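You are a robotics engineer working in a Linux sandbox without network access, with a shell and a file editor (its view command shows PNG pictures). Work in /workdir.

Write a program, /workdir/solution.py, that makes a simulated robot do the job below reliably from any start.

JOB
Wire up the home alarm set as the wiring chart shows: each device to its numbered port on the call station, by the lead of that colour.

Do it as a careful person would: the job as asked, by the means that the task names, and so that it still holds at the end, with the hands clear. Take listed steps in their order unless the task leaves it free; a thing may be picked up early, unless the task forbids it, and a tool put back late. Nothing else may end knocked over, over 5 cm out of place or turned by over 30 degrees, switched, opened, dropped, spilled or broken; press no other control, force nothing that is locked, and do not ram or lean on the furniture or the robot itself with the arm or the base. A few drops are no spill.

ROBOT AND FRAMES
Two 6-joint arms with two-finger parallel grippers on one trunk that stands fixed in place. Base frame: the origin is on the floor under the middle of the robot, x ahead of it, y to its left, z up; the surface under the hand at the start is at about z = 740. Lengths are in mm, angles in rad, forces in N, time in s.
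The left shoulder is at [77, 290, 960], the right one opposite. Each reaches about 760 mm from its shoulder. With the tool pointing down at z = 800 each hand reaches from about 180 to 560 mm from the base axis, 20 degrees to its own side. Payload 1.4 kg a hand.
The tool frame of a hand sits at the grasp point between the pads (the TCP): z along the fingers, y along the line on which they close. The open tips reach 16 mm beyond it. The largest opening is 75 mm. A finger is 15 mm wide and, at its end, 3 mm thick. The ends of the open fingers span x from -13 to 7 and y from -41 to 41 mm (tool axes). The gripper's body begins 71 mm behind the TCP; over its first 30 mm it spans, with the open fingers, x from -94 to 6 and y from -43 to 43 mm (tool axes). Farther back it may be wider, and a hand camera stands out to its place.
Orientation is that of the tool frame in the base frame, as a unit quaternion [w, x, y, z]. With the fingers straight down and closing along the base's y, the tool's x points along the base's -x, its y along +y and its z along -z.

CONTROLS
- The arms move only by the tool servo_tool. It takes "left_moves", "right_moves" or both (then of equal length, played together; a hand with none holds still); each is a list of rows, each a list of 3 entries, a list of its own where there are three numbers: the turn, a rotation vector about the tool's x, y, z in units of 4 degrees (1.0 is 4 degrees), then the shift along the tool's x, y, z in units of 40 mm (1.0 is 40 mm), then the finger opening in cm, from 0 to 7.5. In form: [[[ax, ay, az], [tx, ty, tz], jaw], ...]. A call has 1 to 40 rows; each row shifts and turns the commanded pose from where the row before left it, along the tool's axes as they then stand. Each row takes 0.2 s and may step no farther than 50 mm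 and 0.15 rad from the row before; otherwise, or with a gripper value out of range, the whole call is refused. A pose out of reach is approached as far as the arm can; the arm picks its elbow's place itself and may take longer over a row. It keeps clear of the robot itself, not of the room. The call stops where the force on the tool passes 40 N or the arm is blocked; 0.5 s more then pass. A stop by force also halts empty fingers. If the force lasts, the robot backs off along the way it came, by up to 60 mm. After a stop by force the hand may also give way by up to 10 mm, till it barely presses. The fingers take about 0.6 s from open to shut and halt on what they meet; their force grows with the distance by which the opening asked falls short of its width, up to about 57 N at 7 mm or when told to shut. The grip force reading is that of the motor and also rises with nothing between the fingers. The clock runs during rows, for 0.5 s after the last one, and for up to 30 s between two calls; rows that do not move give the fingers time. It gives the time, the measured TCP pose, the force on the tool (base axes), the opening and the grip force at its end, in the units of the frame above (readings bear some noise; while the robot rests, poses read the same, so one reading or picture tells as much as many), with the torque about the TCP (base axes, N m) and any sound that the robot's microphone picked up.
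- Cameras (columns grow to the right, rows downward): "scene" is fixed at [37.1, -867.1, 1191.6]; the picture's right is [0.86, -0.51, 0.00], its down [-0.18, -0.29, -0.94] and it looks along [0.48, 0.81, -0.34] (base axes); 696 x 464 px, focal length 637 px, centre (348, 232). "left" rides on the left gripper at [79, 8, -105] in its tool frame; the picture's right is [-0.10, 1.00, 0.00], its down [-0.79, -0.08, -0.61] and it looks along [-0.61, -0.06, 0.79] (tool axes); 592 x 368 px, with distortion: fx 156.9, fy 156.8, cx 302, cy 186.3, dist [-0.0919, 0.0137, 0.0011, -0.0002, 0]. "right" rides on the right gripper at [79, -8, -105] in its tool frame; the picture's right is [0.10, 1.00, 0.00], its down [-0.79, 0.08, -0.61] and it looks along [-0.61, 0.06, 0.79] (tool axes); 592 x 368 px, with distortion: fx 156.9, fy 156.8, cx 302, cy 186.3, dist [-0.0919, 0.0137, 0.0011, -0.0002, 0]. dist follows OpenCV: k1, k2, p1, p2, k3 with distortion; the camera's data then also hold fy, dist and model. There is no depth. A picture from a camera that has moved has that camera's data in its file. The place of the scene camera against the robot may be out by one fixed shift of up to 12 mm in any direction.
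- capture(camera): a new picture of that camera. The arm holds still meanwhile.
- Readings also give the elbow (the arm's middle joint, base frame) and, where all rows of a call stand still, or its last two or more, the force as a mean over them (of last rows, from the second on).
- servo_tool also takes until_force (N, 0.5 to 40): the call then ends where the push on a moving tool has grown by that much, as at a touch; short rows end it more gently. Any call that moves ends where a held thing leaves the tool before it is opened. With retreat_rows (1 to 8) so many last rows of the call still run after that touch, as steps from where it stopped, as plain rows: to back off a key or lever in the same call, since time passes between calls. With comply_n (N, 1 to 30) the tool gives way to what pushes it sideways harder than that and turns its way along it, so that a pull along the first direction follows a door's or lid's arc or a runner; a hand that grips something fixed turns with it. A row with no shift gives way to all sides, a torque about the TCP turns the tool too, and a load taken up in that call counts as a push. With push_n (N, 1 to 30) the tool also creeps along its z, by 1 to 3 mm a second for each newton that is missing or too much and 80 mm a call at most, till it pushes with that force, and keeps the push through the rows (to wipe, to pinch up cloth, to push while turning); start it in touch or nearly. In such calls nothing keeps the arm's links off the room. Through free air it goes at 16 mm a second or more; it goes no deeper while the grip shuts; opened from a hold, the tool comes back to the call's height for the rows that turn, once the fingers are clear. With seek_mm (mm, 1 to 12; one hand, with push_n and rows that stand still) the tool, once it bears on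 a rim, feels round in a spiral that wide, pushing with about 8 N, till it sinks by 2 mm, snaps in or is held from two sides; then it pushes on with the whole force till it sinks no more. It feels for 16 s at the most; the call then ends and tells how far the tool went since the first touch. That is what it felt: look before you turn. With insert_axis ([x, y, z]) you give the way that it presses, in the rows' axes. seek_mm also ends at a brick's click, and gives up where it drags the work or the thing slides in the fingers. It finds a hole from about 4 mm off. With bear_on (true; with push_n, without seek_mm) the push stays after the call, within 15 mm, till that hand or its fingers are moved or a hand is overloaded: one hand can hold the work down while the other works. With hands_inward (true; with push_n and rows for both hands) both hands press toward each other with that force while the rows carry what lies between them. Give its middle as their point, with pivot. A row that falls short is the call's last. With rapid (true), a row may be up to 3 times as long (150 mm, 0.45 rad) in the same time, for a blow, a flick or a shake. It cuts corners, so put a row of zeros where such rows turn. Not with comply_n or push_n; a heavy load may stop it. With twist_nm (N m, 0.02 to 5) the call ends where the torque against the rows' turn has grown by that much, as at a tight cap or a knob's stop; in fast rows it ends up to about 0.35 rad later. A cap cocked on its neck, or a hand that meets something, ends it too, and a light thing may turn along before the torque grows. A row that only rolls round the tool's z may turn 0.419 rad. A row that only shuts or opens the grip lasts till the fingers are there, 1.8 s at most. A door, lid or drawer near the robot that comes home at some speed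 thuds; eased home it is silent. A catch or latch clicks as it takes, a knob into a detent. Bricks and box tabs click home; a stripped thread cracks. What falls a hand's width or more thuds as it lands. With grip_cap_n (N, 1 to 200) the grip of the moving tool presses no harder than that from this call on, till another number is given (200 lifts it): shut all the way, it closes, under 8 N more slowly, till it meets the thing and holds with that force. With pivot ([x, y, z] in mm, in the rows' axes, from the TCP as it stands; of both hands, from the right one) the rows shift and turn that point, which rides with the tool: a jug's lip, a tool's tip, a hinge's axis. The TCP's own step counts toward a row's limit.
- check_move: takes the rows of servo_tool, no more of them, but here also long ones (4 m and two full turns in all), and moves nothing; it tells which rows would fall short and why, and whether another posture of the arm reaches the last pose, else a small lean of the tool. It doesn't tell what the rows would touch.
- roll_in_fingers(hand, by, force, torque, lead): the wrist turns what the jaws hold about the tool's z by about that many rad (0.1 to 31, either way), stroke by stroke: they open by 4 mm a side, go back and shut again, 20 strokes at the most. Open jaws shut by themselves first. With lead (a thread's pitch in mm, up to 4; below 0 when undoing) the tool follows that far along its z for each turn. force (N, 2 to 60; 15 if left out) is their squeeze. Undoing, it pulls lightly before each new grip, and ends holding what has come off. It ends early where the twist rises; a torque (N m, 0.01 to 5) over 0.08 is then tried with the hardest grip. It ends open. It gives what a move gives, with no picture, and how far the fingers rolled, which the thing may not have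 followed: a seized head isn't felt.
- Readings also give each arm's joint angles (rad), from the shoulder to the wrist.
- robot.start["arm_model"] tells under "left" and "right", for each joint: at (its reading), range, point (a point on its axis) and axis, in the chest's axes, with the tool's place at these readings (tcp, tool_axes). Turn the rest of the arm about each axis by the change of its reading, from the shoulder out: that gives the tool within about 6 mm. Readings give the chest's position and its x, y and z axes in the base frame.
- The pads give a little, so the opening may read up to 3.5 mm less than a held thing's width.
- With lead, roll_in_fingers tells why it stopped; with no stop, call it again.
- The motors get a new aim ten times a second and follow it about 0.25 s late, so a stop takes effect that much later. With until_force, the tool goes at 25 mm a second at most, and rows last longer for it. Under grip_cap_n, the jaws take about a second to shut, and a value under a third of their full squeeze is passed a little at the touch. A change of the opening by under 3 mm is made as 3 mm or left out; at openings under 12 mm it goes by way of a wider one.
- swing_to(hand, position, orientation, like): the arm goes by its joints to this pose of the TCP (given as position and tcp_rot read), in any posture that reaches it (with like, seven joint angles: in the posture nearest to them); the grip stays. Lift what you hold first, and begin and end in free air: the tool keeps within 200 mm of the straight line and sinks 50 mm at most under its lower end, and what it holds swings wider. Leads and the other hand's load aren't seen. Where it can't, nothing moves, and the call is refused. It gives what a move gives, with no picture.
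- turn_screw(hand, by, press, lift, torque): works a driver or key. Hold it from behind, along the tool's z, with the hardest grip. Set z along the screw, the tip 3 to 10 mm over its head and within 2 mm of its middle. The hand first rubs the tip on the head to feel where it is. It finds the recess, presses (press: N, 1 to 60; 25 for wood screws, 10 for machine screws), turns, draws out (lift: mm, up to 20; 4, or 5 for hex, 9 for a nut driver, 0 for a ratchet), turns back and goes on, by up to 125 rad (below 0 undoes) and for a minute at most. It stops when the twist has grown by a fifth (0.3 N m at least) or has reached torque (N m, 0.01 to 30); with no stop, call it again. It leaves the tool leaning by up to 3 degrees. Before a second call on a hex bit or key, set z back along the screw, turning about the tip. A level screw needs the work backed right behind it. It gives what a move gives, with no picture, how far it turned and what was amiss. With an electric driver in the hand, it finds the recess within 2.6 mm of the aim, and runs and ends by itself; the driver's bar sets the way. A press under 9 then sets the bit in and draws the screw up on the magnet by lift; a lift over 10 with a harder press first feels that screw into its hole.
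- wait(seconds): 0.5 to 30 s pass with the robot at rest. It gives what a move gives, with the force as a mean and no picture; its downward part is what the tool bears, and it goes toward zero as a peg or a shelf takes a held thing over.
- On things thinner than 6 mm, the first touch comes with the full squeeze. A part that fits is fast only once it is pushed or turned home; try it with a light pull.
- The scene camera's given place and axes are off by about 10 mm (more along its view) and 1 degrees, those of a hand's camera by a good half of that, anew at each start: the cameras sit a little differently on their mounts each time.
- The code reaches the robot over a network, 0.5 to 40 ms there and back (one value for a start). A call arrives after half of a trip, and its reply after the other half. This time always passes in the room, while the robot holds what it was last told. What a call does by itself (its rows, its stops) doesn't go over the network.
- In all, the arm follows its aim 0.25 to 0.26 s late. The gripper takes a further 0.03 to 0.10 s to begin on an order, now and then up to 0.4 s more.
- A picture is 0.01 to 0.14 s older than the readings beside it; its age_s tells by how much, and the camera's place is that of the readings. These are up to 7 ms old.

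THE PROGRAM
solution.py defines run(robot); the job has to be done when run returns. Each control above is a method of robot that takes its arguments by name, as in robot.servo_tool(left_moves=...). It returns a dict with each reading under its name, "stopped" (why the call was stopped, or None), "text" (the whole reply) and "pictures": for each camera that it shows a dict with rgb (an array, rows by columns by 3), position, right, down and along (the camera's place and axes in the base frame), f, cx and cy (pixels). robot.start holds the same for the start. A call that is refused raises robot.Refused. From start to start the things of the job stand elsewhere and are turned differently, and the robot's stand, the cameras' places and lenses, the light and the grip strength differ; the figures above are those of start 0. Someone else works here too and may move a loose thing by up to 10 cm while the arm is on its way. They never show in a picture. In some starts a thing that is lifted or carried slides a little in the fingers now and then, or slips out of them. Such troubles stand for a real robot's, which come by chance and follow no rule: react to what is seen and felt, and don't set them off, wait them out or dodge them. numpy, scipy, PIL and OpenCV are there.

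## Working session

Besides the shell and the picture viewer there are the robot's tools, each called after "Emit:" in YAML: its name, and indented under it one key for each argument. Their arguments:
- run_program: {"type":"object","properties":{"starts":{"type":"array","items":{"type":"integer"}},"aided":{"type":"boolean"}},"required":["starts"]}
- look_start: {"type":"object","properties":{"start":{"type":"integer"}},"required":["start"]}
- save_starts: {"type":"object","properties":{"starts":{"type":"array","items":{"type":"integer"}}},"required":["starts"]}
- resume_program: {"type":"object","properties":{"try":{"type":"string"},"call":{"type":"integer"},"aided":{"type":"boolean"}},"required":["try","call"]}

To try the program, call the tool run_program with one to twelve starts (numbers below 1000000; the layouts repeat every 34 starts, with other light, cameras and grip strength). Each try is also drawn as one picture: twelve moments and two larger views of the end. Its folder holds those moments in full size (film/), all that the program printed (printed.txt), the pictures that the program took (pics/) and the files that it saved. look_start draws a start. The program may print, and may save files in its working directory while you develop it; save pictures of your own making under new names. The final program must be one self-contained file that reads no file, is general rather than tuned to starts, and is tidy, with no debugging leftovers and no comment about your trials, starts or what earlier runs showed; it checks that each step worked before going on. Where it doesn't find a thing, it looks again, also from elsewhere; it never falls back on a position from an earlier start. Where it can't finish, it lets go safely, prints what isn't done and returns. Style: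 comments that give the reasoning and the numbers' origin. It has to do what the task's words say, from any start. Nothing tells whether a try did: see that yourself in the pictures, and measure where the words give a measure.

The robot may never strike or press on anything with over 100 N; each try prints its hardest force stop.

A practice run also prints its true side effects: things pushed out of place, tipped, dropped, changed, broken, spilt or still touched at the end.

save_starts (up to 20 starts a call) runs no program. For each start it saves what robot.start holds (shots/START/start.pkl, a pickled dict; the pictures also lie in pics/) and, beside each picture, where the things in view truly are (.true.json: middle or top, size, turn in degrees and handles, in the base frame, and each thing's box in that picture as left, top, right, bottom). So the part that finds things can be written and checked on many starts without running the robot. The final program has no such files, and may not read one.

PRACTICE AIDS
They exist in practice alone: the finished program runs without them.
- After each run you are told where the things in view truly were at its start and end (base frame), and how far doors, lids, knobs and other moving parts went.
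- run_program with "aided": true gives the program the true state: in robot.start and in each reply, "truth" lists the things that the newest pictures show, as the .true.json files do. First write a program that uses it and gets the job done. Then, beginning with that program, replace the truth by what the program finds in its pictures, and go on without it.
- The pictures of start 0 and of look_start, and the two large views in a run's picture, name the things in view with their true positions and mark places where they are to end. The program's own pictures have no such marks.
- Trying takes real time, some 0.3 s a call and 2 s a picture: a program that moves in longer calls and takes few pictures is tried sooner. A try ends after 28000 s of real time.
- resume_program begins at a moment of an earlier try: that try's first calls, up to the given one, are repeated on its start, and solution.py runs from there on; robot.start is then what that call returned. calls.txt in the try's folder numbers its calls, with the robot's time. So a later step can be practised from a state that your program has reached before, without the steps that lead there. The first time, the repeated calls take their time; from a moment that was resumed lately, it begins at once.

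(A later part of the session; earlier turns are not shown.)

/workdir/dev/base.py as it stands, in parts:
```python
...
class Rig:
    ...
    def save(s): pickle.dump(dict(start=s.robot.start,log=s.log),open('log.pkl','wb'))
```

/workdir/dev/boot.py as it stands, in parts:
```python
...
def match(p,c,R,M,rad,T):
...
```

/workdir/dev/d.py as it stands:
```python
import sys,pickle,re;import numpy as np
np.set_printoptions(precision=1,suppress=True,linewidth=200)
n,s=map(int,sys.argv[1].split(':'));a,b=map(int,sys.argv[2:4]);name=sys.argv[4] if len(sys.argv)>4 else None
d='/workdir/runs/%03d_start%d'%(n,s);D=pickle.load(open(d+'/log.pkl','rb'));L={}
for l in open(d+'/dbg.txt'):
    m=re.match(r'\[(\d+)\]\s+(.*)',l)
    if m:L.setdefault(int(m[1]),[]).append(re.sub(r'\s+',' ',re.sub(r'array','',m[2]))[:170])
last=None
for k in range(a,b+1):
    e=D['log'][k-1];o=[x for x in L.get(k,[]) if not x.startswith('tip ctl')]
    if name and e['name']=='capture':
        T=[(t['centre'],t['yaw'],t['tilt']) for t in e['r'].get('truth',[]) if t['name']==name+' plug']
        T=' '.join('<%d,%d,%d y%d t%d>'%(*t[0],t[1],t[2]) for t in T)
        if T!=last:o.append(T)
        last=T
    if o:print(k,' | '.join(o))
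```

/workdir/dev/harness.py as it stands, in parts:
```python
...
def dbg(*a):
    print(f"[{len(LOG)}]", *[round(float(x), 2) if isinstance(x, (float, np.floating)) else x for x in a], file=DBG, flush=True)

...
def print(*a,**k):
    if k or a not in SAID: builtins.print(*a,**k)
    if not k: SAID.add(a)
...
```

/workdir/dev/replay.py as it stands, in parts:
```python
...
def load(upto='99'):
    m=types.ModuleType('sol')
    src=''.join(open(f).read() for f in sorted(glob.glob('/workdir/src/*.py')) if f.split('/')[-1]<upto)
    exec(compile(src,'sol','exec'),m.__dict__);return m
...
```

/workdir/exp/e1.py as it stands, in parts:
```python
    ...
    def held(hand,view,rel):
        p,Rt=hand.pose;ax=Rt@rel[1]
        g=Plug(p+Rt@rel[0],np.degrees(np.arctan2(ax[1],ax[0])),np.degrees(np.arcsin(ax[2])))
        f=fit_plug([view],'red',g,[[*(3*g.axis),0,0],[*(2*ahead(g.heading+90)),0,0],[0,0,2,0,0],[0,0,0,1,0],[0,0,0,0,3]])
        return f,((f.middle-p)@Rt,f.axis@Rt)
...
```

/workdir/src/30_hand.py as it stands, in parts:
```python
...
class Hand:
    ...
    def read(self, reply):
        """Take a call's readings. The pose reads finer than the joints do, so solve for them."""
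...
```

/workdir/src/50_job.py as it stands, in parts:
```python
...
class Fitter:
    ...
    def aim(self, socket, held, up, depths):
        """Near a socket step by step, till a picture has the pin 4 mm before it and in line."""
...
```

Emit:
run_program:
  starts: [18,52,25,27,28,29,31,32,33]
  aided: true

```text
start 18: the program ran to its end; ended at 557 s after 363 calls; force stops 0; side effects: none; picture: runs/029_start18/film.png
truly, at the start (base frame, mm): green lead middle [615.0, 342.0, 743.0]; green plug middle [722.0, 360.0, 746.0], turned -94.0 degrees; green plug middle [718.0, 308.0, 746.0], turned -94.0 degrees; red lead middle [366.0, 323.0, 743.0]; red plug middle [475.0, 320.0, 746.0], turned -105.0 degrees; red plug middle [462.0, 270.0, 746.0], turned -105.0 degrees; yellow lead middle [429.0, -374.0, 743.0]; yellow plug middle [538.0, -374.0, 746.0], turned -104.0 degrees; yellow plug middle [525.0, -425.0, 746.0], turned -104.0 degrees; blue lead middle [612.0, -530.0, 743.0]; blue plug middle [702.0, -469.0, 746.0], turned -70.0 degrees; blue plug middle [720.0, -518.0, 746.0], turned -70.0 degrees; chestnut bar middle [495.0, 630.0, 748.0], turned -2.0 degrees
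truly, at the end (base frame, mm): green lead middle [385.0, 80.0, 766.0]; green plug middle [463.0, -28.0, 774.0], turned -90.0 degrees; green plug middle [463.0, 188.0, 774.0], turned -90.0 degrees; red lead middle [367.0, 58.0, 759.0]; red plug middle [463.0, 16.0, 774.0], turned -90.0 degrees; red plug middle [463.0, 100.0, 774.0], turned -90.0 degrees; yellow lead middle [366.0, -152.0, 759.0]; yellow plug middle [463.0, -188.0, 774.0], turned -90.0 degrees; yellow plug middle [463.0, -116.0, 774.0], turned -90.0 degrees; blue lead middle [385.0, -173.0, 766.0]; blue plug middle [463.0, -275.0, 774.0], turned -90.0 degrees; blue plug middle [463.0, -72.0, 774.0], turned -90.0 degrees; medicine cup middle [370.0, -590.0, 760.0], turned -90.0 degrees; mist baffle middle [475.0, -580.0, 754.0], turned -90.0 degrees; air filter middle [395.0, -690.0, 754.0], turned -90.0 degrees; chestnut bar middle [495.0, 630.0, 748.0], turned -2.0 degrees
the right hand's fingers do not get down to the table; trying again
All eight plugs are home.

start 52: the program ran to its end; ended at 517 s after 352 calls; force stops 0; side effects: none; picture: runs/029_start52/film.png
truly, at the start (base frame, mm): green lead middle [615.0, 342.0, 743.0]; green plug middle [722.0, 360.0, 746.0], turned -94.0 degrees; red lead middle [366.0, 323.0, 743.0]; red plug middle [475.0, 320.0, 746.0], turned -105.0 degrees; red plug middle [462.0, 270.0, 746.0], turned -105.0 degrees; yellow lead middle [429.0, -374.0, 743.0]; yellow plug middle [538.0, -374.0, 746.0], turned -104.0 degrees; yellow plug middle [525.0, -425.0, 746.0], turned -104.0 degrees; blue lead middle [612.0, -530.0, 743.0]; blue plug middle [702.0, -469.0, 746.0], turned -70.0 degrees; blue plug middle [720.0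, -518.0, 746.0], turned -70.0 degrees; chestnut bar middle [495.0, 630.0, 748.0], turned -2.0 degrees
truly, at the end (base frame, mm): green lead middle [385.0, 80.0, 766.0]; green plug middle [463.0, -28.0, 774.0], turned -90.0 degrees; green plug middle [463.0, 188.0, 774.0], turned -90.0 degrees; red lead middle [367.0, 58.0, 759.0]; red plug middle [463.0, 16.0, 774.0], turned -90.0 degrees; red plug middle [463.0, 100.0, 774.0], turned -90.0 degrees; yellow lead middle [366.0, -152.0, 759.0]; yellow plug middle [463.0, -188.0, 774.0], turned -90.0 degrees; yellow plug middle [463.0, -116.0, 774.0], turned -90.0 degrees; blue lead middle [383.0, -173.0, 766.0]; blue plug middle [463.0, -275.0, 774.0], turned -91.0 degrees; blue plug middle [463.0, -72.0, 774.0], turned -90.0 degrees; medicine cup middle [370.0, -590.0, 760.0], turned -90.0 degrees; mist baffle middle [475.0, -580.0, 754.0], turned -90.0 degrees; air filter middle [395.0, -690.0, 754.0], turned -90.0 degrees; chestnut bar middle [495.0, 630.0, 748.0], turned -2.0 degrees
the left hand did not get to its place; trying again
All eight plugs are home.

start 25: the program ran to its end; ended at 724 s after 451 calls; force stops 0; side effects: none; picture: runs/029_start25/film.png
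truly, at the start (base frame, mm): green lead middle [530.0, 356.0, 743.0]; green plug middle [608.0, 432.0, 746.0], turned -60.0 degrees; green plug middle [634.0, 387.0, 746.0], turned -60.0 degrees; red lead middle [315.0, 265.0, 743.0]; red plug middle [422.0, 281.0, 746.0], turned -95.0 degrees; red plug middle [418.0, 230.0, 746.0], turned -95.0 degrees; yellow lead middle [326.0, -223.0, 743.0]; yellow plug middle [433.0, -204.0, 746.0], turned -94.0 degrees; yellow plug middle [430.0, -256.0, 746.0], turned -94.0 degrees; blue lead middle [541.0, -414.0, 743.0]; blue plug middle [644.0, -379.0, 746.0], turned -85.0 degrees; blue plug middle [648.0, -430.0, 746.0], turned -85.0 degrees; medicine cup middle [370.0, -540.0, 760.0], turned -90.0 degrees; air filter middle [395.0, -640.0, 754.0], turned -90.0 degrees; mist baffle middle [475.0, -530.0, 754.0], turned -90.0 degrees; chestnut bar middle [495.0, 680.0, 748.0], turned -2.0 degrees
truly, at the end (base frame, mm): green lead middle [389.0, 130.0, 766.0]; green plug middle [463.0, 22.0, 774.0], turned -91.0 degrees; green plug middle [463.0, 238.0, 774.0], turned -89.0 degrees; red lead middle [367.0, 107.0, 759.0]; red plug middle [463.0, 66.0, 774.0], turned -91.0 degrees; red plug middle [463.0, 150.0, 774.0], turned -90.0 degrees; yellow lead middle [366.0, -101.0, 759.0]; yellow plug middle [463.0, -138.0, 774.0], turned -90.0 degrees; yellow plug middle [463.0, -66.0, 774.0], turned -90.0 degrees; blue lead middle [387.0, -123.0, 765.0]; blue plug middle [463.0, -225.0, 774.0], turned -90.0 degrees; blue plug middle [463.0, -22.0, 774.0], turned -89.0 degrees; medicine cup middle [370.0, -540.0, 760.0], turned -90.0 degrees; mist baffle middle [475.0, -530.0, 754.0], turned -90.0 degrees; air filter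 middle [395.0, -640.0, 754.0], turned -90.0 degrees; chestnut bar middle [495.0, 680.0, 748.0], turned -2.0 degrees
the plug does not go into the port 2 socket; trying again
All eight plugs are home.

start 27: the program ran to its end; ended at 475 s after 321 calls; force stops 0; side effects: none; picture: runs/029_start27/film.png
truly, at the start (base frame, mm): green lead middle [500.0, 367.0, 743.0]; green plug middle [585.0, 435.0, 746.0], turned -65.0 degrees; green plug middle [607.0, 388.0, 746.0], turned -65.0 degrees; red lead middle [296.0, 396.0, 742.0]; red plug middle [404.0, 379.0, 746.0], turned -113.0 degrees; red plug middle [383.0, 331.0, 746.0], turned -113.0 degrees; yellow lead middle [358.0, -217.0, 743.0]; yellow plug middle [465.0, -235.0, 746.0], turned -113.0 degrees; yellow plug middle [445.0, -283.0, 746.0], turned -113.0 degrees; blue lead middle [570.0, -380.0, 743.0]; blue plug middle [660.0, -318.0, 746.0], turned -70.0 degrees; blue plug middle [678.0, -367.0, 746.0], turned -70.0 degrees; medicine cup middle [370.0, -490.0, 760.0], turned -90.0 degrees; air filter middle [395.0, -590.0, 754.0], turned -90.0 degrees; mist baffle middle [475.0, -480.0, 754.0], turned -90.0 degrees; wiring chart middle [705.0, 124.0, 873.0], turned -90.0 degrees
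truly, at the end (base frame, mm): green lead middle [386.0, 180.0, 766.0]; green plug middle [463.0, 72.0, 774.0], turned -90.0 degrees; green plug middle [463.0, 288.0, 774.0], turned -90.0 degrees; red lead middle [367.0, 158.0, 758.0]; red plug middle [463.0, 116.0, 774.0], turned -90.0 degrees; red plug middle [463.0, 200.0, 774.0], turned -90.0 degrees; yellow lead middle [384.0, -17.0, 756.0]; yellow plug middle [463.0, -16.0, 774.0], turned -90.0 degrees; yellow plug middle [463.0, -88.0, 774.0], turned -90.0 degrees; blue lead middle [388.0, -72.0, 765.0]; blue plug middle [463.0, -175.0, 774.0], turned -90.0 degrees; blue plug middle [463.0, 28.0, 774.0], turned -90.0 degrees; medicine cup middle [370.0, -490.0, 760.0], turned -90.0 degrees; mist baffle middle [475.0, -480.0, 754.0], turned -90.0 degrees; air filter middle [395.0, -590.0, 754.0], turned -90.0 degrees
All eight plugs are home.

start 28: the program ran to its end; ended at 705 s after 405 calls; force stops 0; side effects: none; picture: runs/029_start28/film.png
truly, at the start (base frame, mm): green lead middle [569.0, 344.0, 743.0]; green plug middle [670.0, 384.0, 746.0], turned -82.0 degrees; green plug middle [678.0, 332.0, 746.0], turned -82.0 degrees; red lead middle [310.0, 269.0, 743.0]; red plug middle [410.0, 313.0, 746.0], turned -80.0 degrees; red plug middle [419.0, 262.0, 746.0], turned -80.0 degrees; yellow lead middle [357.0, -286.0, 743.0]; yellow plug middle [463.0, -311.0, 746.0], turned -117.0 degrees; yellow plug middle [440.0, -358.0, 746.0], turned -117.0 degrees; blue lead middle [592.0, -421.0, 743.0]; blue plug middle [691.0, -376.0, 746.0], turned -80.0 degrees; blue plug middle [700.0, -428.0, 746.0], turned -80.0 degrees; chestnut bar middle [495.0, 680.0,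 748.0], turned -2.0 degrees
truly, at the end (base frame, mm): green lead middle [389.0, 130.0, 766.0]; green plug middle [463.0, 22.0, 774.0], turned -90.0 degrees; green plug middle [463.0, 238.0, 774.0], turned -90.0 degrees; red lead middle [367.0, 107.0, 759.0]; red plug middle [463.0, 66.0, 774.0], turned -90.0 degrees; red plug middle [463.0, 150.0, 774.0], turned -90.0 degrees; yellow lead middle [370.0, -91.0, 757.0]; yellow plug middle [463.0, -138.0, 774.0], turned -90.0 degrees; yellow plug middle [463.0, -66.0, 774.0], turned -90.0 degrees; blue lead middle [398.0, -118.0, 766.0]; blue plug middle [463.0, -22.0, 774.0], turned -89.0 degrees; blue plug middle [463.0, -224.0, 774.0], turned -91.0 degrees; medicine cup middle [370.0, -540.0, 760.0], turned -90.0 degrees; mist baffle middle [475.0, -530.0, 754.0], turned -90.0 degrees; air filter middle [395.0, -640.0, 754.0], turned -90.0 degrees; chestnut bar middle [495.0, 680.0, 748.0], turned -2.0 degrees
All eight plugs are home.

start 29: the program ran to its end; ended at 557 s after 352 calls; force stops 0; side effects: none; picture: runs/029_start29/film.png
truly, at the start (base frame, mm): green lead middle [442.0, 403.0, 743.0]; green plug middle [537.0, 456.0, 746.0], turned -74.0 degrees; green plug middle [551.0, 406.0, 746.0], turned -74.0 degrees; red lead middle [313.0, 203.0, 743.0]; red plug middle [404.0, 264.0, 746.0], turned -70.0 degrees; red plug middle [421.0, 215.0, 746.0], turned -70.0 degrees; yellow lead middle [281.0, -208.0, 742.0]; yellow plug middle [387.0, -233.0, 746.0], turned -117.0 degrees; yellow plug middle [364.0, -279.0, 746.0], turned -117.0 degrees; blue lead middle [400.0, -342.0, 743.0]; blue plug middle [500.0, -385.0, 746.0], turned -129.0 degrees; blue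 plug middle [468.0, -426.0, 746.0], turned -129.0 degrees; chestnut bar middle [495.0, 680.0, 748.0], turned -2.0 degrees
truly, at the end (base frame, mm): green lead middle [387.0, 130.0, 767.0]; green plug middle [463.0, 22.0, 774.0], turned -91.0 degrees; green plug middle [463.0, 238.0, 774.0], turned -90.0 degrees; red lead middle [367.0, 108.0, 759.0]; red plug middle [463.0, 66.0, 774.0], turned -90.0 degrees; red plug middle [463.0, 150.0, 774.0], turned -90.0 degrees; yellow lead middle [366.0, -99.0, 759.0]; yellow plug middle [463.0, -138.0, 774.0], turned -90.0 degrees; yellow plug middle [463.0, -66.0, 774.0], turned -90.0 degrees; blue lead middle [388.0, -123.0, 764.0]; blue plug middle [463.0, -225.0, 774.0], turned -90.0 degrees; blue plug middle [463.0, -22.0, 774.0], turned -89.0 degrees; medicine cup middle [370.0, -540.0, 760.0], turned -90.0 degrees; mist baffle middle [475.0, -530.0, 754.0], turned -90.0 degrees; air filter middle [395.0, -640.0, 754.0], turned -90.0 degrees; chestnut bar middle [495.0, 680.0, 748.0], turned -2.0 degrees
All eight plugs are home.

start 31: the program ran to its end; ended at 521 s after 354 calls; force stops 0; side effects: none; picture: runs/029_start31/film.png
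truly, at the start (base frame, mm): green lead middle [623.0, 410.0, 743.0]; green plug middle [732.0, 399.0, 746.0], turned -109.0 degrees; green plug middle [714.0, 350.0, 746.0], turned -109.0 degrees; red lead middle [419.0, 331.0, 743.0]; red plug middle [527.0, 351.0, 746.0], turned -94.0 degrees; red plug middle [523.0, 299.0, 746.0], turned -94.0 degrees; yellow lead middle [313.0, -265.0, 743.0]; yellow plug middle [413.0, -224.0, 746.0], turned -81.0 degrees; yellow plug middle [421.0, -275.0, 746.0], turned -81.0 degrees; blue lead middle [607.0, -343.0, 743.0]; blue plug middle [713.0, -318.0, 746.0], turned -91.0 degrees; blue plug middle [712.0, -370.0, 746.0], turned -91.0 degrees; medicine cup middle [370.0, -540.0, 760.0], turned -90.0 degrees; air filter middle [395.0, -640.0, 754.0], turned -90.0 degrees; mist baffle middle [475.0, -530.0, 754.0], turned -90.0 degrees; chestnut bar middle [495.0, 680.0, 748.0], turned -2.0 degrees
truly, at the end (base frame, mm): green lead middle [387.0, 130.0, 766.0]; green plug middle [463.0, 22.0, 774.0], turned -91.0 degrees; green plug middle [463.0, 238.0, 774.0], turned -90.0 degrees; red lead middle [367.0, 108.0, 759.0]; red plug middle [463.0, 66.0, 774.0], turned -90.0 degrees; red plug middle [463.0, 150.0, 774.0], turned -90.0 degrees; yellow lead middle [366.0, -102.0, 758.0]; yellow plug middle [463.0, -138.0, 774.0], turned -90.0 degrees; yellow plug middle [463.0, -66.0, 774.0], turned -90.0 degrees; blue lead middle [388.0, -123.0, 764.0]; blue plug middle [463.0, -225.0, 774.0], turned -91.0 degrees; blue plug middle [463.0, -22.0, 774.0], turned -90.0 degrees; medicine cup middle [370.0, -540.0, 760.0], turned -90.0 degrees; mist baffle middle [475.0, -530.0, 754.0], turned -90.0 degrees; air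 filter middle [395.0, -640.0, 754.0], turned -90.0 degrees; chestnut bar middle [495.0, 680.0, 748.0], turned -2.0 degrees
All eight plugs are home.

start 32: the program ran to its end; ended at 607 s after 377 calls; force stops 0; side effects: none; picture: runs/029_start32/film.png
truly, at the start (base frame, mm): green lead middle [476.0, 390.0, 743.0]; green plug middle [583.0, 409.0, 746.0], turned -94.0 degrees; green plug middle [579.0, 357.0, 746.0], turned -94.0 degrees; red lead middle [263.0, 184.0, 740.0]; red plug middle [364.0, 227.0, 746.0], turned -81.0 degrees; red plug middle [372.0, 176.0, 746.0], turned -81.0 degrees; yellow lead middle [263.0, -236.0, 740.0]; yellow plug middle [372.0, -231.0, 746.0], turned -101.0 degrees; yellow plug middle [362.0, -282.0, 746.0], turned -101.0 degrees; blue lead middle [527.0, -408.0, 743.0]; blue plug middle [631.0, -439.0, 746.0], turned -121.0 degrees; blue plug middle [605.0, -484.0, 746.0], turned -121.0 degrees; chestnut bar middle [495.0, 630.0, 748.0], turned -2.0 degrees; medicine cup middle [370.0, -590.0, 760.0], turned -90.0 degrees
truly, at the end (base frame, mm): green lead middle [387.0, 80.0, 767.0]; green plug middle [463.0, -28.0, 774.0], turned -90.0 degrees; green plug middle [463.0, 188.0, 774.0], turned -89.0 degrees; red lead middle [368.0, 55.0, 759.0]; red plug middle [463.0, 16.0, 774.0], turned -90.0 degrees; red plug middle [463.0, 100.0, 774.0], turned -90.0 degrees; yellow lead middle [366.0, -149.0, 759.0]; yellow plug middle [463.0, -188.0, 774.0], turned -90.0 degrees; yellow plug middle [463.0, -116.0, 774.0], turned -90.0 degrees; blue lead middle [385.0, -173.0, 766.0]; blue plug middle [463.0, -275.0, 774.0], turned -91.0 degrees; blue plug middle [463.0, -72.0, 774.0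], turned -90.0 degrees; medicine cup middle [370.0, -590.0, 760.0], turned -90.0 degrees; mist baffle middle [475.0, -580.0, 754.0], turned -90.0 degrees; air filter middle [395.0, -690.0, 754.0], turned -90.0 degrees; chestnut bar middle [495.0, 630.0, 748.0], turned -2.0 degrees
All eight plugs are home.

start 33: the program ran to its end; ended at 725 s after 476 calls; force stops 0; side effects: none; picture: runs/029_start33/film.png
truly, at the start (base frame, mm): green lead middle [547.0, 427.0, 743.0]; green plug middle [650.0, 463.0, 746.0], turned -85.0 degrees; green plug middle [655.0, 411.0, 746.0], turned -85.0 degrees; red lead middle [321.0, 386.0, 743.0]; red plug middle [398.0, 464.0, 746.0], turned -59.0 degrees; red plug middle [425.0, 419.0, 746.0], turned -59.0 degrees; yellow lead middle [293.0, -256.0, 742.0]; yellow plug middle [393.0, -213.0, 746.0], turned -81.0 degrees; yellow plug middle [401.0, -265.0, 746.0], turned -81.0 degrees; blue lead middle [505.0, -338.0, 743.0]; blue plug middle [608.0, -302.0, 746.0], turned -85.0 degrees; blue plug middle [613.0, -353.0, 746.0], turned -85.0 degrees; medicine cup middle [370.0, -440.0, 760.0], turned -90.0 degrees; air filter middle [395.0, -540.0, 754.0], turned -90.0 degrees; mist baffle middle [475.0, -430.0, 754.0], turned -90.0 degrees; wiring chart middle [736.0, 137.0, 873.0], turned -99.0 degrees
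truly, at the end (base frame, mm): green lead middle [388.0, 230.0, 766.0]; green plug middle [463.0, 122.0, 774.0], turned -90.0 degrees; green plug middle [463.0, 338.0, 774.0], turned -89.0 degrees; red lead middle [367.0, 207.0, 759.0]; red plug middle [463.0, 166.0, 774.0], turned -90.0 degrees; red plug middle [463.0, 250.0, 774.0], turned -90.0 degrees; yellow lead middle [366.0, -2.0, 759.0]; yellow plug middle [463.0, -38.0, 774.0], turned -90.0 degrees; yellow plug middle [463.0, 34.0, 774.0], turned -90.0 degrees; blue lead middle [387.0, -23.0, 765.0]; blue plug middle [463.0, -125.0, 774.0], turned -91.0 degrees; blue plug middle [463.0, 78.0, 774.0], turned -90.0 degrees; medicine cup middle [370.0, -440.0, 760.0], turned -90.0 degrees; air filter middle [395.0, -540.0, 754.0], turned -90.0 degrees; mist baffle middle [475.0, -430.0, 754.0], turned -90.0 degrees
the plug does not go into the port 2 socket; trying again
the plug does not go into the port 3 socket; trying again
All eight plugs are home.
```

```bash
cd /workdir; python dev/sum.py 29 | cut -c1-900; cat runs/029_*/dbg.txt | grep "\] down" | awk -F'[][]' '{print $8}' | python -c "
import sys,numpy as np
A=np.array([l.split() for l in sys.stdin],float);print(np.percentile(A,[0,5,50,95,100],axis=0).round(0))"
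```

```text
18: S S 75:tow g 111:no S 140:MISS S 169:tow y S S 241:tow b 252:<the right hand's fingers do not get down to the table> 259:tow b 298:no 300:no 306:gap3.1/0.95 S S (363 calls)
25: 32:no 34:no 40:gap5.3/0.93 S S 82:tow g 117:no 119:no 125:gap7.7/0.84 130:no S 159:MISS 167:MISS 181:MISS 182:<the plug does not go into the port 2 socket> 190:gap-3.2/-0.0 192:gap2.3/-0.0 218:MISS 228:MISS 243:no 245:no 251:gap5.4/0.75 S 299:no 301:no 307:gap5.4/1.0 S S 349:tow b 384:no 386:no 392:gap7.4/1.0 S S 433:gap3.7/0.87 (451 calls)
27: S S 69:tow g S S 150:handy 1 30 S S 208:tow b 222:tow b S 288:MISS S 314:gap3.2/0.98 (321 calls)
28: 32:stop(blocked) 32:no 34:no 40:gap5.2/0.97 45:no S S 84:tow g 119:no 121:no 127:gap6.5/0.82 132:no 134:no 145:no 147:no S 185:MISS 194:no 196:no 202:gap4.5/0.84 S S 272:no 274:no 280:gap6.0/0.99 S 294:tow b 309:handy 1 30 332:no 334:no 340:gap6.5/0.91 S 372:MISS S (405 calls)
29: S S 75:tow g 112:no 114:no 120:gap7.8/0.84 125:no 127:no S S 171:gap-0.0/0.59 203:stop(blocked) 203:no 205:stop(blocked) 205:no 211:gap7.3/0.98 S S 274:no 276:no 282:gap5.7/0.98 287:stop(blocked) 287:no 289:stop(blocked) 289:no 300:stop(blocked) S S (352 calls)
31: 13:tow r S S 95:tow g 109:handy 0 21 S S S S 237:tow b S 301:MISS 315:MISS S (354 calls)
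32: 32:stop(blocked) S 60:no 62:no 68:gap4.5/0.97 S 82:tow g 117:no 119:no 125:gap6.1/0.89 130:no S 163:MISS 171:MISS S 219:no 221:no 227:gap4.6/0.95 S S 271:tow b 308:no 310:no 316:gap3.1/1.0 S S (377 calls)
33: 31:MISS S S 75:tow g 113:no S 142:MISS 150:MISS 160:MISS 161:<the plug does not go into the port 2 socket> 169:gap2.8/-0.0 171:gap2.2/-0.01 195:MISS 204:no 206:no 212:gap5.7/0.82 S S 283:MISS 292:no 294:no 300:gap7.0/0.99 S 314:tow b S 380:MISS 390:MISS 404:MISS 405:<the plug does not go into the port 3 socket> 413:gap2.9/-0.0 415:gap8.8/-0.0 441:MISS S (476 calls)
52: S S 79:tow g 88:stop(! servo_tool stopped in row 4 (left hand): the held thing left the tool; the commanded pos) 88:<the left hand did not get to its place> 101:tow g S S 186:tow y S S 260:tow b S S (352 calls)
ctl mean [-0.4 -0.1 -0.1] sd [1.  1.2 1.1] max [3.7 4.1 3.5]
down mean [-0.1  0.2  3.2] sd [1.4 1.2 1.2] bad 8 of 103
[[ -6.  -9. -11. -18. -11.  -9.]
 [ -2.  -7.  -7.  -6.  -3.  -4.]
 [  1.  -2.  -3.  -1.   2.   0.]
 [  4.   1.   3.   4.   5.   3.]
 [  6.   5.  13.   7.   7.   4.]]
```

```bash
cd /workdir; python dev/t_aim2.py 29 | head -40
```

```text
n 95 cols: miss, err xyz, true y z, tilt, yaw, entry est xyz, snap
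0 [ 0.  -3.1 -1.  -1.2 -1.4 -1.  -3.  -1.  -0.6 -3.1 -3.2  0. ]
5 [ 0.  -1.6 -0.6 -0.1 -1.2  0.  -1.  -0.4  0.4 -0.9 -2.4  0. ]
25 [ 0.  -0.9 -0.4  0.3 -1.   1.   0.   0.   1.8 -0.3 -1.4  0. ]
50 [ 0.  -0.2 -0.1  0.7  0.   2.   0.   0.   2.4  0.  -0.8  1. ]
75 [ 0.   0.5  0.1  1.   0.6  3.   1.   0.   3.   0.3 -0.5  1. ]
95 [0.  1.9 0.5 1.8 1.  3.5 1.  1.  3.7 1.2 0.2 1. ]
100 [0.  2.9 1.1 2.6 1.8 7.  2.  1.  4.8 2.  1.1 1. ]
[[ 1.  -2.4  0.   0.1  0.   2.   1.   0.   3.5  0.7  0.1  0. ]
 [ 1.  -3.2  0.2  1.   1.   3.   0.   0.   4.   1.   0.3  0. ]
 [ 1.  -1.4 -0.2  0.4  0.  -1.   0.  -1.   1.4  0.8 -2.6  0. ]
 [ 1.  -0.7 -0.5  0.6 -1.   6.   0.   0.   2.3  0.3  2.   0. ]
 [ 1.  -3.5  0.3  1.8  0.   3.  -3.   1.   4.2  1.8 -0.2  0. ]
 [ 1.  -0.6  0.3  1.8  1.   1.  -3.   0.   2.   0.8 -4.2  0. ]
 [ 1.  -1.4 -0.4  0.8 -1.   3.   1.   0.   3.  -0.7  0.2  0. ]
 [ 1.  -3.2  0.3  0.8  1.   2.   0.   1.   4.  -2.8  0.4  0. ]
 [ 1.  -1.5 -0.1  1.4 -1.   2.   1.   0.   2.9 -0.1 -1.3  0. ]
 [ 1.   0.7  0.   0.8 -1.   2.   0.  -1.   1.4  0.7 -1.3  0. ]
 [ 1.  -0.3  0.   1.3 -2.  -2.   0.   0.   0.6  2.4 -3.6  0. ]
 [ 1.  -2.4 -0.4  0.1  0.   3.   1.   0.   4.5  1.1  0.2  0. ]
 [ 1.   0.1 -0.4 -0.3  0.  -2.   1.   0.   0.3  0.6 -5.2  0. ]
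 [ 1.  -4.4 -0.1  1.5  0.   3.   0.   1.   5.  -1.   0.6  0. ]
 [ 1.  -2.2 -0.2  2.8 -1.   5.   4.   0.   2.1  1.1 -2.1  0. ]
 [ 1.  -2.1 -0.1  2.5  0.   1.   4.   1.   3.5  0.  -3.2  0. ]
 [ 1.   0.3  0.   2.5 -1.   7.   4.   0.   0.5  0.7  0.   0. ]
 [ 1.  -3.3 -0.2  2.   0.   3.  -2.   1.   3.7  1.5  0.4  0. ]
 [ 1.  -2.5 -0.5  2.1 -1.   4.   1.   0.   3.4 -0.3 -1.1  0. ]
 [ 1.  -2.9  0.2  0.5  1.   3.   0.   1.   3.9 -1.8 -1.2  0. ]
 [ 1.  -0.2 -0.3  0.9 -1.  -1.   0.   0.   0.6  0.4 -5.8  0. ]
 [ 1.  -0.1 -0.3  0.3 -2.   4.   0.   0.   2.8 -1.3  0.9  0. ]
 [ 1.  -2.2  0.1  1.6  0.   3.  -1.   0.   3.8 -1.   0.   0. ]]
no snap
[[-1.   0.5  1.   0.   3.   0.   1.   3.4 -0.8 -0.9]
 [ 0.8  0.2  1.2 -0.4  3.   2.   0.  -0.3 -0.2 -2.8]
 [-0.6 -0.1  0.8  0.   2.   1.  -1.   2.7  0.6 -0.7]
 [-0.9 -0.5  0.9 -1.   3.   0.   0.   3.   0.4 -0.7]
 [-0.1  0.1  1.5  0.   7.  -3.   0.   3.1  1.7  0.3]
 [ 0.  -0.4  0.3  1.8  3.   0.   0.   2.8  0.2 -0.8]
 [-1.2  0.1  0.5 -0.4  2.   1.   0.   2.8  0.  -1.2]
 [-0.5 -0.4 -0.1  0.   2.   0.  -1.   2.8  0.8 -0.6]
```

```bash
cd /workdir; for n in 22 23 24 25 26 27 28 29; do echo $n $(cat runs/0${n}_*/dbg.txt | grep -c AIMED) $(cat runs/0${n}_*/dbg.txt | grep -c MISS) no:$(cat runs/0${n}_*/dbg.txt | grep "pushed 26" | grep -c False) yes:$(cat runs/0${n}_*/dbg.txt | grep "pushed 26" | grep -c True); done; diff <(cat src_v3/50_job.py) src/50_job.py | head -150
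```

```text
22 31 1 no:22 yes:0
23 86 37 no:164 yes:46
24 0 0 no:0 yes:0
25 52 3 no:16 yes:48
26 101 5 no:23 yes:96
27 0 0 no:0 yes:0
28 75 11 no:36 yes:64
29 95 23 no:53 yes:72
140c140,141
<         them there. A short move may end 2 to 4 mm off, so it is repeated till it ends well."""
---
>         them there. A short move may end 2 to 4 mm off, so it is repeated till it ends well. Fingers that
>         end at the same slight height again and again are on the table; on a plug they would be 12 mm up."""
143c144
<         for _ in range(3):
---
>         for short_by in (5.5, 7.0, 9.0):
148,149c149,151
<             dbg('down', miss, hand.force)
<             if np.linalg.norm(miss[:2]) < 4.5 and miss[2] < 5.5:
---
>             dbg('down', miss, hand.force, hand.bias * 1000)
>             if np.linalg.norm(miss[:2]) < 4.5 and miss[2] < short_by:
>                 hand.send([hand.q + hand.bias] * 2)  # tips that bear on the table may stick on it
179c181,182
<         end, or beside the plug that is already in. Each attempt tries another distance."""
---
>         end, or a hand's length beside the plug that is already in, since the cord will swing the
>         loose one round to point away from that. Each attempt tries another distance."""
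181,182c184,185
<         spots = tied[0] + sign * np.arange(60, 200, 20) if tied else sign * np.arange(230, 410, 20)
<         liked = (tied[0] + sign * 110 if tied else sign * 330) + sign * 40 * (0, 1, -1)[attempt % 3]
---
>         spots = tied[0] + sign * np.arange(60, 210, 20) if tied else sign * np.arange(230, 410, 20)
>         liked = (tied[0] + sign * 175 if tied else sign * 330) + sign * 25 * (0, 1, -1)[attempt % 3]
306c309
<         return abs(self.tip(socket, held)[1] - before[1]) < 6
---
>         return np.linalg.norm((self.tip(socket, held) - before)[:2]) < 5
324c327
<         for up, depths in ((2, (-14, -9)), (4.5, (-8,)), (-0.5, (-8,))):
---
>         for up, depths in ((1.7, (-14, -9)), (-1.5, (-8,)), (4.0, (-8,))):
329a333
>             depth = self.tip(socket, held)[0]
332a337,338
>             # A pin that misses gets 2.5 mm into the socket's mouth at most, so it is no longer than that.
>             held.middle[0] -= np.clip(depth - 2.5, 0, 3)
368a375
>         gap = None
381,386c388,395
<                 if gap < HOME_GAP and socket in self.snapped:
<                     self.home.add(socket)
<                 return gap
<         self.filled.pop(socket, None)
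<         self.snapped.discard(socket)
<         return None
---
>                 if gap < HOME_GAP or socket not in self.snapped:
>                     break
>         if gap is None:
>             self.filled.pop(socket, None)
>             self.snapped.discard(socket)
>         elif gap < HOME_GAP and socket in self.snapped:
>             self.home.add(socket)
>         return gap
```

```bash
cd /workdir; for n in 25 26; do python dev/t_aim2.py $n | head -8 | sed -n '1p;3,7p'; done; python dev/d.py 29:33 128 162 green | cut -c1-130
```

```text
n 52 cols: miss, err xyz, true y z, tilt, yaw, entry est xyz, snap
5 [ 0.  -1.7 -0.7 -0.7 -1.2  1.  -0.6 -1.  -0.3 -1.5 -2.1  0. ]
25 [ 0.   0.1 -0.4 -0.2 -1.   1.   0.   0.   0.6 -0.2 -1.2  1. ]
50 [ 0.   1.  -0.2  0.2  0.   2.   1.   0.   1.4  0.1 -0.7  1. ]
75 [ 0.   2.   0.1  0.5  0.   2.   1.   0.   2.2  0.5 -0.1  1. ]
95 [0.  2.7 0.4 1.2 1.  3.  1.6 1.  3.5 0.9 0.8 1. ]
n 101 cols: miss, err xyz, true y z, tilt, yaw, entry est xyz, snap
5 [ 0.  -1.6 -0.7 -0.3 -1.2  1.   0.  -1.  -1.  -1.1 -1.6  0. ]
25 [ 0.   0.3 -0.4  0.  -1.   2.   0.   0.   0.5 -0.3 -1.   1. ]
50 [ 0.   1.  -0.2  0.3  0.   2.   0.   0.   1.3  0.  -0.7  1. ]
75 [ 0.   2.3  0.1  0.7  0.   3.   1.   0.   2.1  0.2 -0.4  1. ]
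95 [0.  3.8 0.4 1.2 1.  3.2 1.  1.  3.1 0.8 0.  1. ]
130 held [ 13.7 -0. -13.9] 0.15 10.6 | <415,513,747 y-47 t93> <463,338,774 y-90 t89>
133 <423,123,777 y-90 t94> <463,338,774 y-90 t90>
135 tip [-12.9 -2.1 3.3] 10.2 12 | <434,120,780 y-90 t94> <463,338,774 y-90 t90>
137 tip [-10.2 0.2 0.7] 10.2 12 | <436,122,778 y-89 t93> <463,338,774 y-90 t90>
139 tip [-3.8 -0.8 2.2] 10.2 12 | AIMED port 2 [-3.8 -0.8 2.2] | <443,121,779 y-90 t94> <463,338,774 y-90 t90>
140 tip [ 2.1 1.1 -2.1] [-4.8 0.6 2.2]
141 pushed 9 9 [ 2.7 1.6 -1.7] [-4.1 1.4 1.6] True
142 caught [ 2.7 1.6 -1.7] [-0.5 14.6 -2.4] | MISS [ 2.2 16.1 -4.2]
145 tip [-6.4 0.7 0.1] 10.2 12 | <440,122,777 y-89 t94> <463,338,774 y-90 t90>
147 tip [-4.9 0.1 -1.5] 10.2 12 | AIMED port 2 [-4.9 0.1 -1.5] | <442,122,775 y-89 t94> <463,338,774 y-90 t90>
148 tip [ 3.5 0. -3.2] [-5. 2.2 1.4]
149 pushed 9 9 [ 4.4 0.3 -2.5] [-2.9 -0.5 -1. ] True
150 caught [ 4.4 0.3 -2.5] [-1.6 10.8 -3. ] | MISS [ 2.8 11.2 -5.4]
153 tip [-9.8 1.9 0.3] 10.2 12 | <439,124,777 y-90 t93> <463,338,774 y-90 t90>
155 tip [-2.4 -2. 6.1] 10.2 12 | <446,120,783 y-90 t94> <463,338,774 y-90 t90>
157 tip [-4.3 -1. 4.5] 10.2 12 | AIMED port 2 [-4.3 -1. 4.5] | <445,121,781 y-90 t94> <463,338,774 y-90 t90>
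158 tip [0.5 0.7 0. ] [-6. 2.3 1.9]
159 pushed 9 9 [1. 0.9 0.2] [-6.3 0.9 1.8] True
160 caught [1. 0.9 0.2] [-0.5 13.4 -1. ] | MISS [ 0.5 14.4 -0.8]
161 TROUBLE the plug does not go into the port 2 socket
```

```bash
cd /workdir; cat > dev/t_aim3.py <<'EOF'
import sys,glob,re,pickle;import numpy as np
np.set_printoptions(precision=2,suppress=True,linewidth=200)
SOCK={"door": 238.0, "smoke": 150.0, "port 1": 66.0, "port 2": 22.0,"port 3": -22.0, "port 4": -66.0, "gas": -137.8, "help": -224.6}
A=[]
F=lambda l:[float(x) for x in re.findall(r'-?\d+\.\d*',l)]
for n in map(int,sys.argv[1:]):
  for d in sorted(glob.glob('/workdir/runs/%03d_*'%n)):
    D=pickle.load(open(d+'/log.pkl','rb'));L=open(d+'/dbg.txt').read().splitlines()
    fin=[t for e in D['log'][-30:] for t in e.get('r',{}).get('truth',[]) if t['name']=='yellow plug' and t['centre'][2]>770]
    fx=fin[-1]['centre'][0]+12;fy=50*round((min(t['centre'][1] for t in fin)+138)/50);fx=475 if fx<500 else 525
    for i,l in enumerate(L):
        if '] held' in l: held=F(l)[:3];nth=0
        m=re.match(r'\[(\d+)\] AIMED (.*) \[(.*)\]',l)
        if not m:continue
        k=int(m[1]);est=np.array(m[3].split(),float);nth+=1
        T=[t for t in D['log'][k-1]['r']['truth'] if 'plug' in t['name'] and abs(t['centre'][1]-fy-SOCK[m[2]])<9 and t['centre'][2]>765]
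        if not T:continue
        t=T[0];c=np.array(t['centre'])-[fx-26,fy+SOCK[m[2]],774];miss=any('MISS' in x for x in L[i+1:i+5])
        pushes=[x for x in L[i+1:i+8] if 'pushed 26' in x]
        A.append([n,int(d.split('start')[1]),list(SOCK).index(m[2]),nth,miss,*(c-est),*c[1:],t['tilt']-90,*F(L[i+1])[:3],*F(L[i+2])[:3],bool(pushes) and pushes[0].endswith('True'),held[0],held[2]])
A=np.array(A,float);np.save('/tmp/aim.npy',A)
N='run start sock nth miss ex ey ez ty tz tilt nx ny nz px py pz snap hx hz'.split();C={k:A[:,i] for i,k in enumerate(N)}
def tab(name,v,edges,m=None):
    m=(C['nth']==1) if m is None else m
    print(name,*['%g..%g:%d/%d(s%.0f%%)'%(a,b,C['miss'][k].sum(),k.sum(),100*C['snap'][k&(C['miss']==0)].mean()) for a,b in zip(edges,edges[1:]) for k in [m&(v>=a)&(v<b)] if (k&(C['miss']==0)).any()])
for nm,m in (('old',(C['nth']==1)&(C['run']<27)),('new',(C['nth']==1)&(C['run']>27))):
    print(nm,'hx',np.percentile(C['hx'][m],[5,50,95]),'hz',np.percentile(C['hz'][m],[5,50,95]),'ex',np.percentile(C['ex'][m],[5,50,95]))
    tab('ex',C['ex'],[-7,-3,-2,-1,0,1,2,3,7],m)
    tab('tz',C['tz'],[-3,.5,1.5,2.5,3.5,9],m)
    tab('sock',C['sock'],list(range(9)),m)
    tab('hz',C['hz'],[-20,-13.5,-12.5,-11.5,-10.5,-5],m)
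    tab('entry z',C['nz']+C['ez'],[-9,-1.5,-.75,0,.75,1.5,9],m)
    tab('entry y',np.abs(C['ny']+C['ey']),[0,.5,1,1.5,9],m)
EOF
python dev/t_aim3.py 25 26 28 29
```

```text
old hx [ 8.65 11.4  13.05] hz [-12.2  -11.4  -10.53] ex [-1.7   1.    3.65]
ex -7..-3:1/2(s100%) -3..-2:0/3(s100%) -2..-1:1/7(s100%) -1..0:1/19(s61%) 0..1:2/40(s92%) 1..2:0/28(s89%) 2..3:0/32(s91%) 3..7:0/15(s100%)
tz -3..0.5:0/1(s100%) 0.5..1.5:2/36(s94%) 1.5..2.5:1/63(s85%) 2.5..3.5:0/41(s88%) 3.5..9:2/5(s100%)
sock 0..1:0/18(s72%) 1..2:0/18(s78%) 2..3:1/19(s100%) 3..4:1/19(s89%) 4..5:2/18(s94%) 5..6:0/18(s100%) 6..7:0/18(s94%) 7..8:1/18(s82%)
hz -13.5..-12.5:0/2(s50%) -12.5..-11.5:2/54(s96%) -11.5..-10.5:3/82(s84%) -10.5..-5:0/8(s100%)
entry z -9..-1.5:0/5(s100%) -1.5..-0.75:2/35(s85%) -0.75..0:1/76(s92%) 0..0.75:1/26(s88%) 0.75..1.5:0/2(s50%) 1.5..9:1/2(s0%)
entry y 0..0.5:1/77(s88%) 0.5..1:2/45(s88%) 1..1.5:1/11(s90%) 1.5..9:1/13(s92%)
new hx [10.5  13.   14.51] hz [-12.91 -11.7  -10.9 ] ex [-3.21 -0.3   1.8 ]
ex -7..-3:6/11(s100%) -3..-2:10/14(s75%) -2..-1:4/22(s50%) -1..0:0/34(s71%) 0..1:1/41(s75%) 1..2:1/13(s83%) 2..3:0/5(s80%)
tz -3..0.5:1/5(s75%) 0.5..1.5:1/21(s80%) 1.5..2.5:7/68(s72%) 2.5..3.5:10/41(s65%) 3.5..9:3/5(s100%)
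sock 0..1:0/17(s41%) 1..2:1/17(s75%) 2..3:1/17(s88%) 3..4:8/20(s100%) 4..5:8/18(s100%) 5..6:3/17(s93%) 6..7:0/17(s71%) 7..8:1/17(s31%)
hz -13.5..-12.5:6/17(s73%) -12.5..-11.5:10/62(s73%) -11.5..-10.5:5/56(s71%) -10.5..-5:0/4(s75%)
entry z -9..-1.5:0/5(s60%) -1.5..-0.75:0/22(s59%) -0.75..0:2/49(s77%) 0..0.75:8/46(s76%) 0.75..1.5:4/9(s60%) 1.5..9:8/9(s100%)
entry y 0..0.5:5/66(s70%) 0.5..1:9/49(s78%) 1..1.5:5/12(s57%) 1.5..9:3/13(s70%)
```

```bash
cd /workdir; cat >> dev/t_aim3.py <<'EOF'
for nm,m in (('old',(C['nth']==1)&(C['run']<27)),('new',(C['nth']==1)&(C['run']>27))):
    tx=C['hx']+C['ex'];print(nm,'true hx',tx[m].mean().round(2),tx[m].std().round(2),'ex sd',C['ex'][m].std().round(2),'fit',np.polyfit(C['hx'][m],tx[m],1),'res',(tx[m]-np.polyval(np.polyfit(C['hx'][m],tx[m],1),C['hx'][m])).std().round(2))
    tz=C['hz']+C['ez'];print('   true hz',tz[m].mean().round(2),tz[m].std().round(2),'ez sd',C['ez'][m].std().round(2),np.polyfit(C['hz'][m],tz[m],1))
    print('   ex by socket',np.array([C['ex'][m&(C['sock']==s)].mean() for s in range(8)]),'ez',np.array([C['ez'][m&(C['sock']==s)].mean() for s in range(8)]))
    print('   hx by socket',np.array([C['hx'][m&(C['sock']==s)].mean() for s in range(8)]))
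EOF
python dev/t_aim3.py 25 26 28 29 | tail -8
```

```text
old true hx 12.27 1.43 ex sd 1.56 fit [0.4  7.75] res 1.31
   true hz -11.1 0.64 ez sd 0.61 [ 0.58 -4.47]
   ex by socket [1.44 1.89 0.77 0.04 0.32 1.17 1.95 1.15] ez [0.35 0.43 0.15 0.59 0.29 0.19 0.41 0.19]
   hx by socket [11.1  10.91 12.   11.29 11.26 11.95 10.01 10.91]
new true hx 12.35 1.72 ex sd 1.5 fit [0.72 3.05] res 1.45
   true hz -11.11 0.57 ez sd 0.66 [ 0.37 -6.73]
   ex by socket [-0.38 -0.02  0.11 -2.22 -1.16  0.05 -0.01 -0.26] ez [0.54 0.51 0.59 0.76 0.97 0.82 0.46 0.52]
   hx by socket [12.77 12.22 13.02 13.43 13.26 13.18 12.32 12.74]
```

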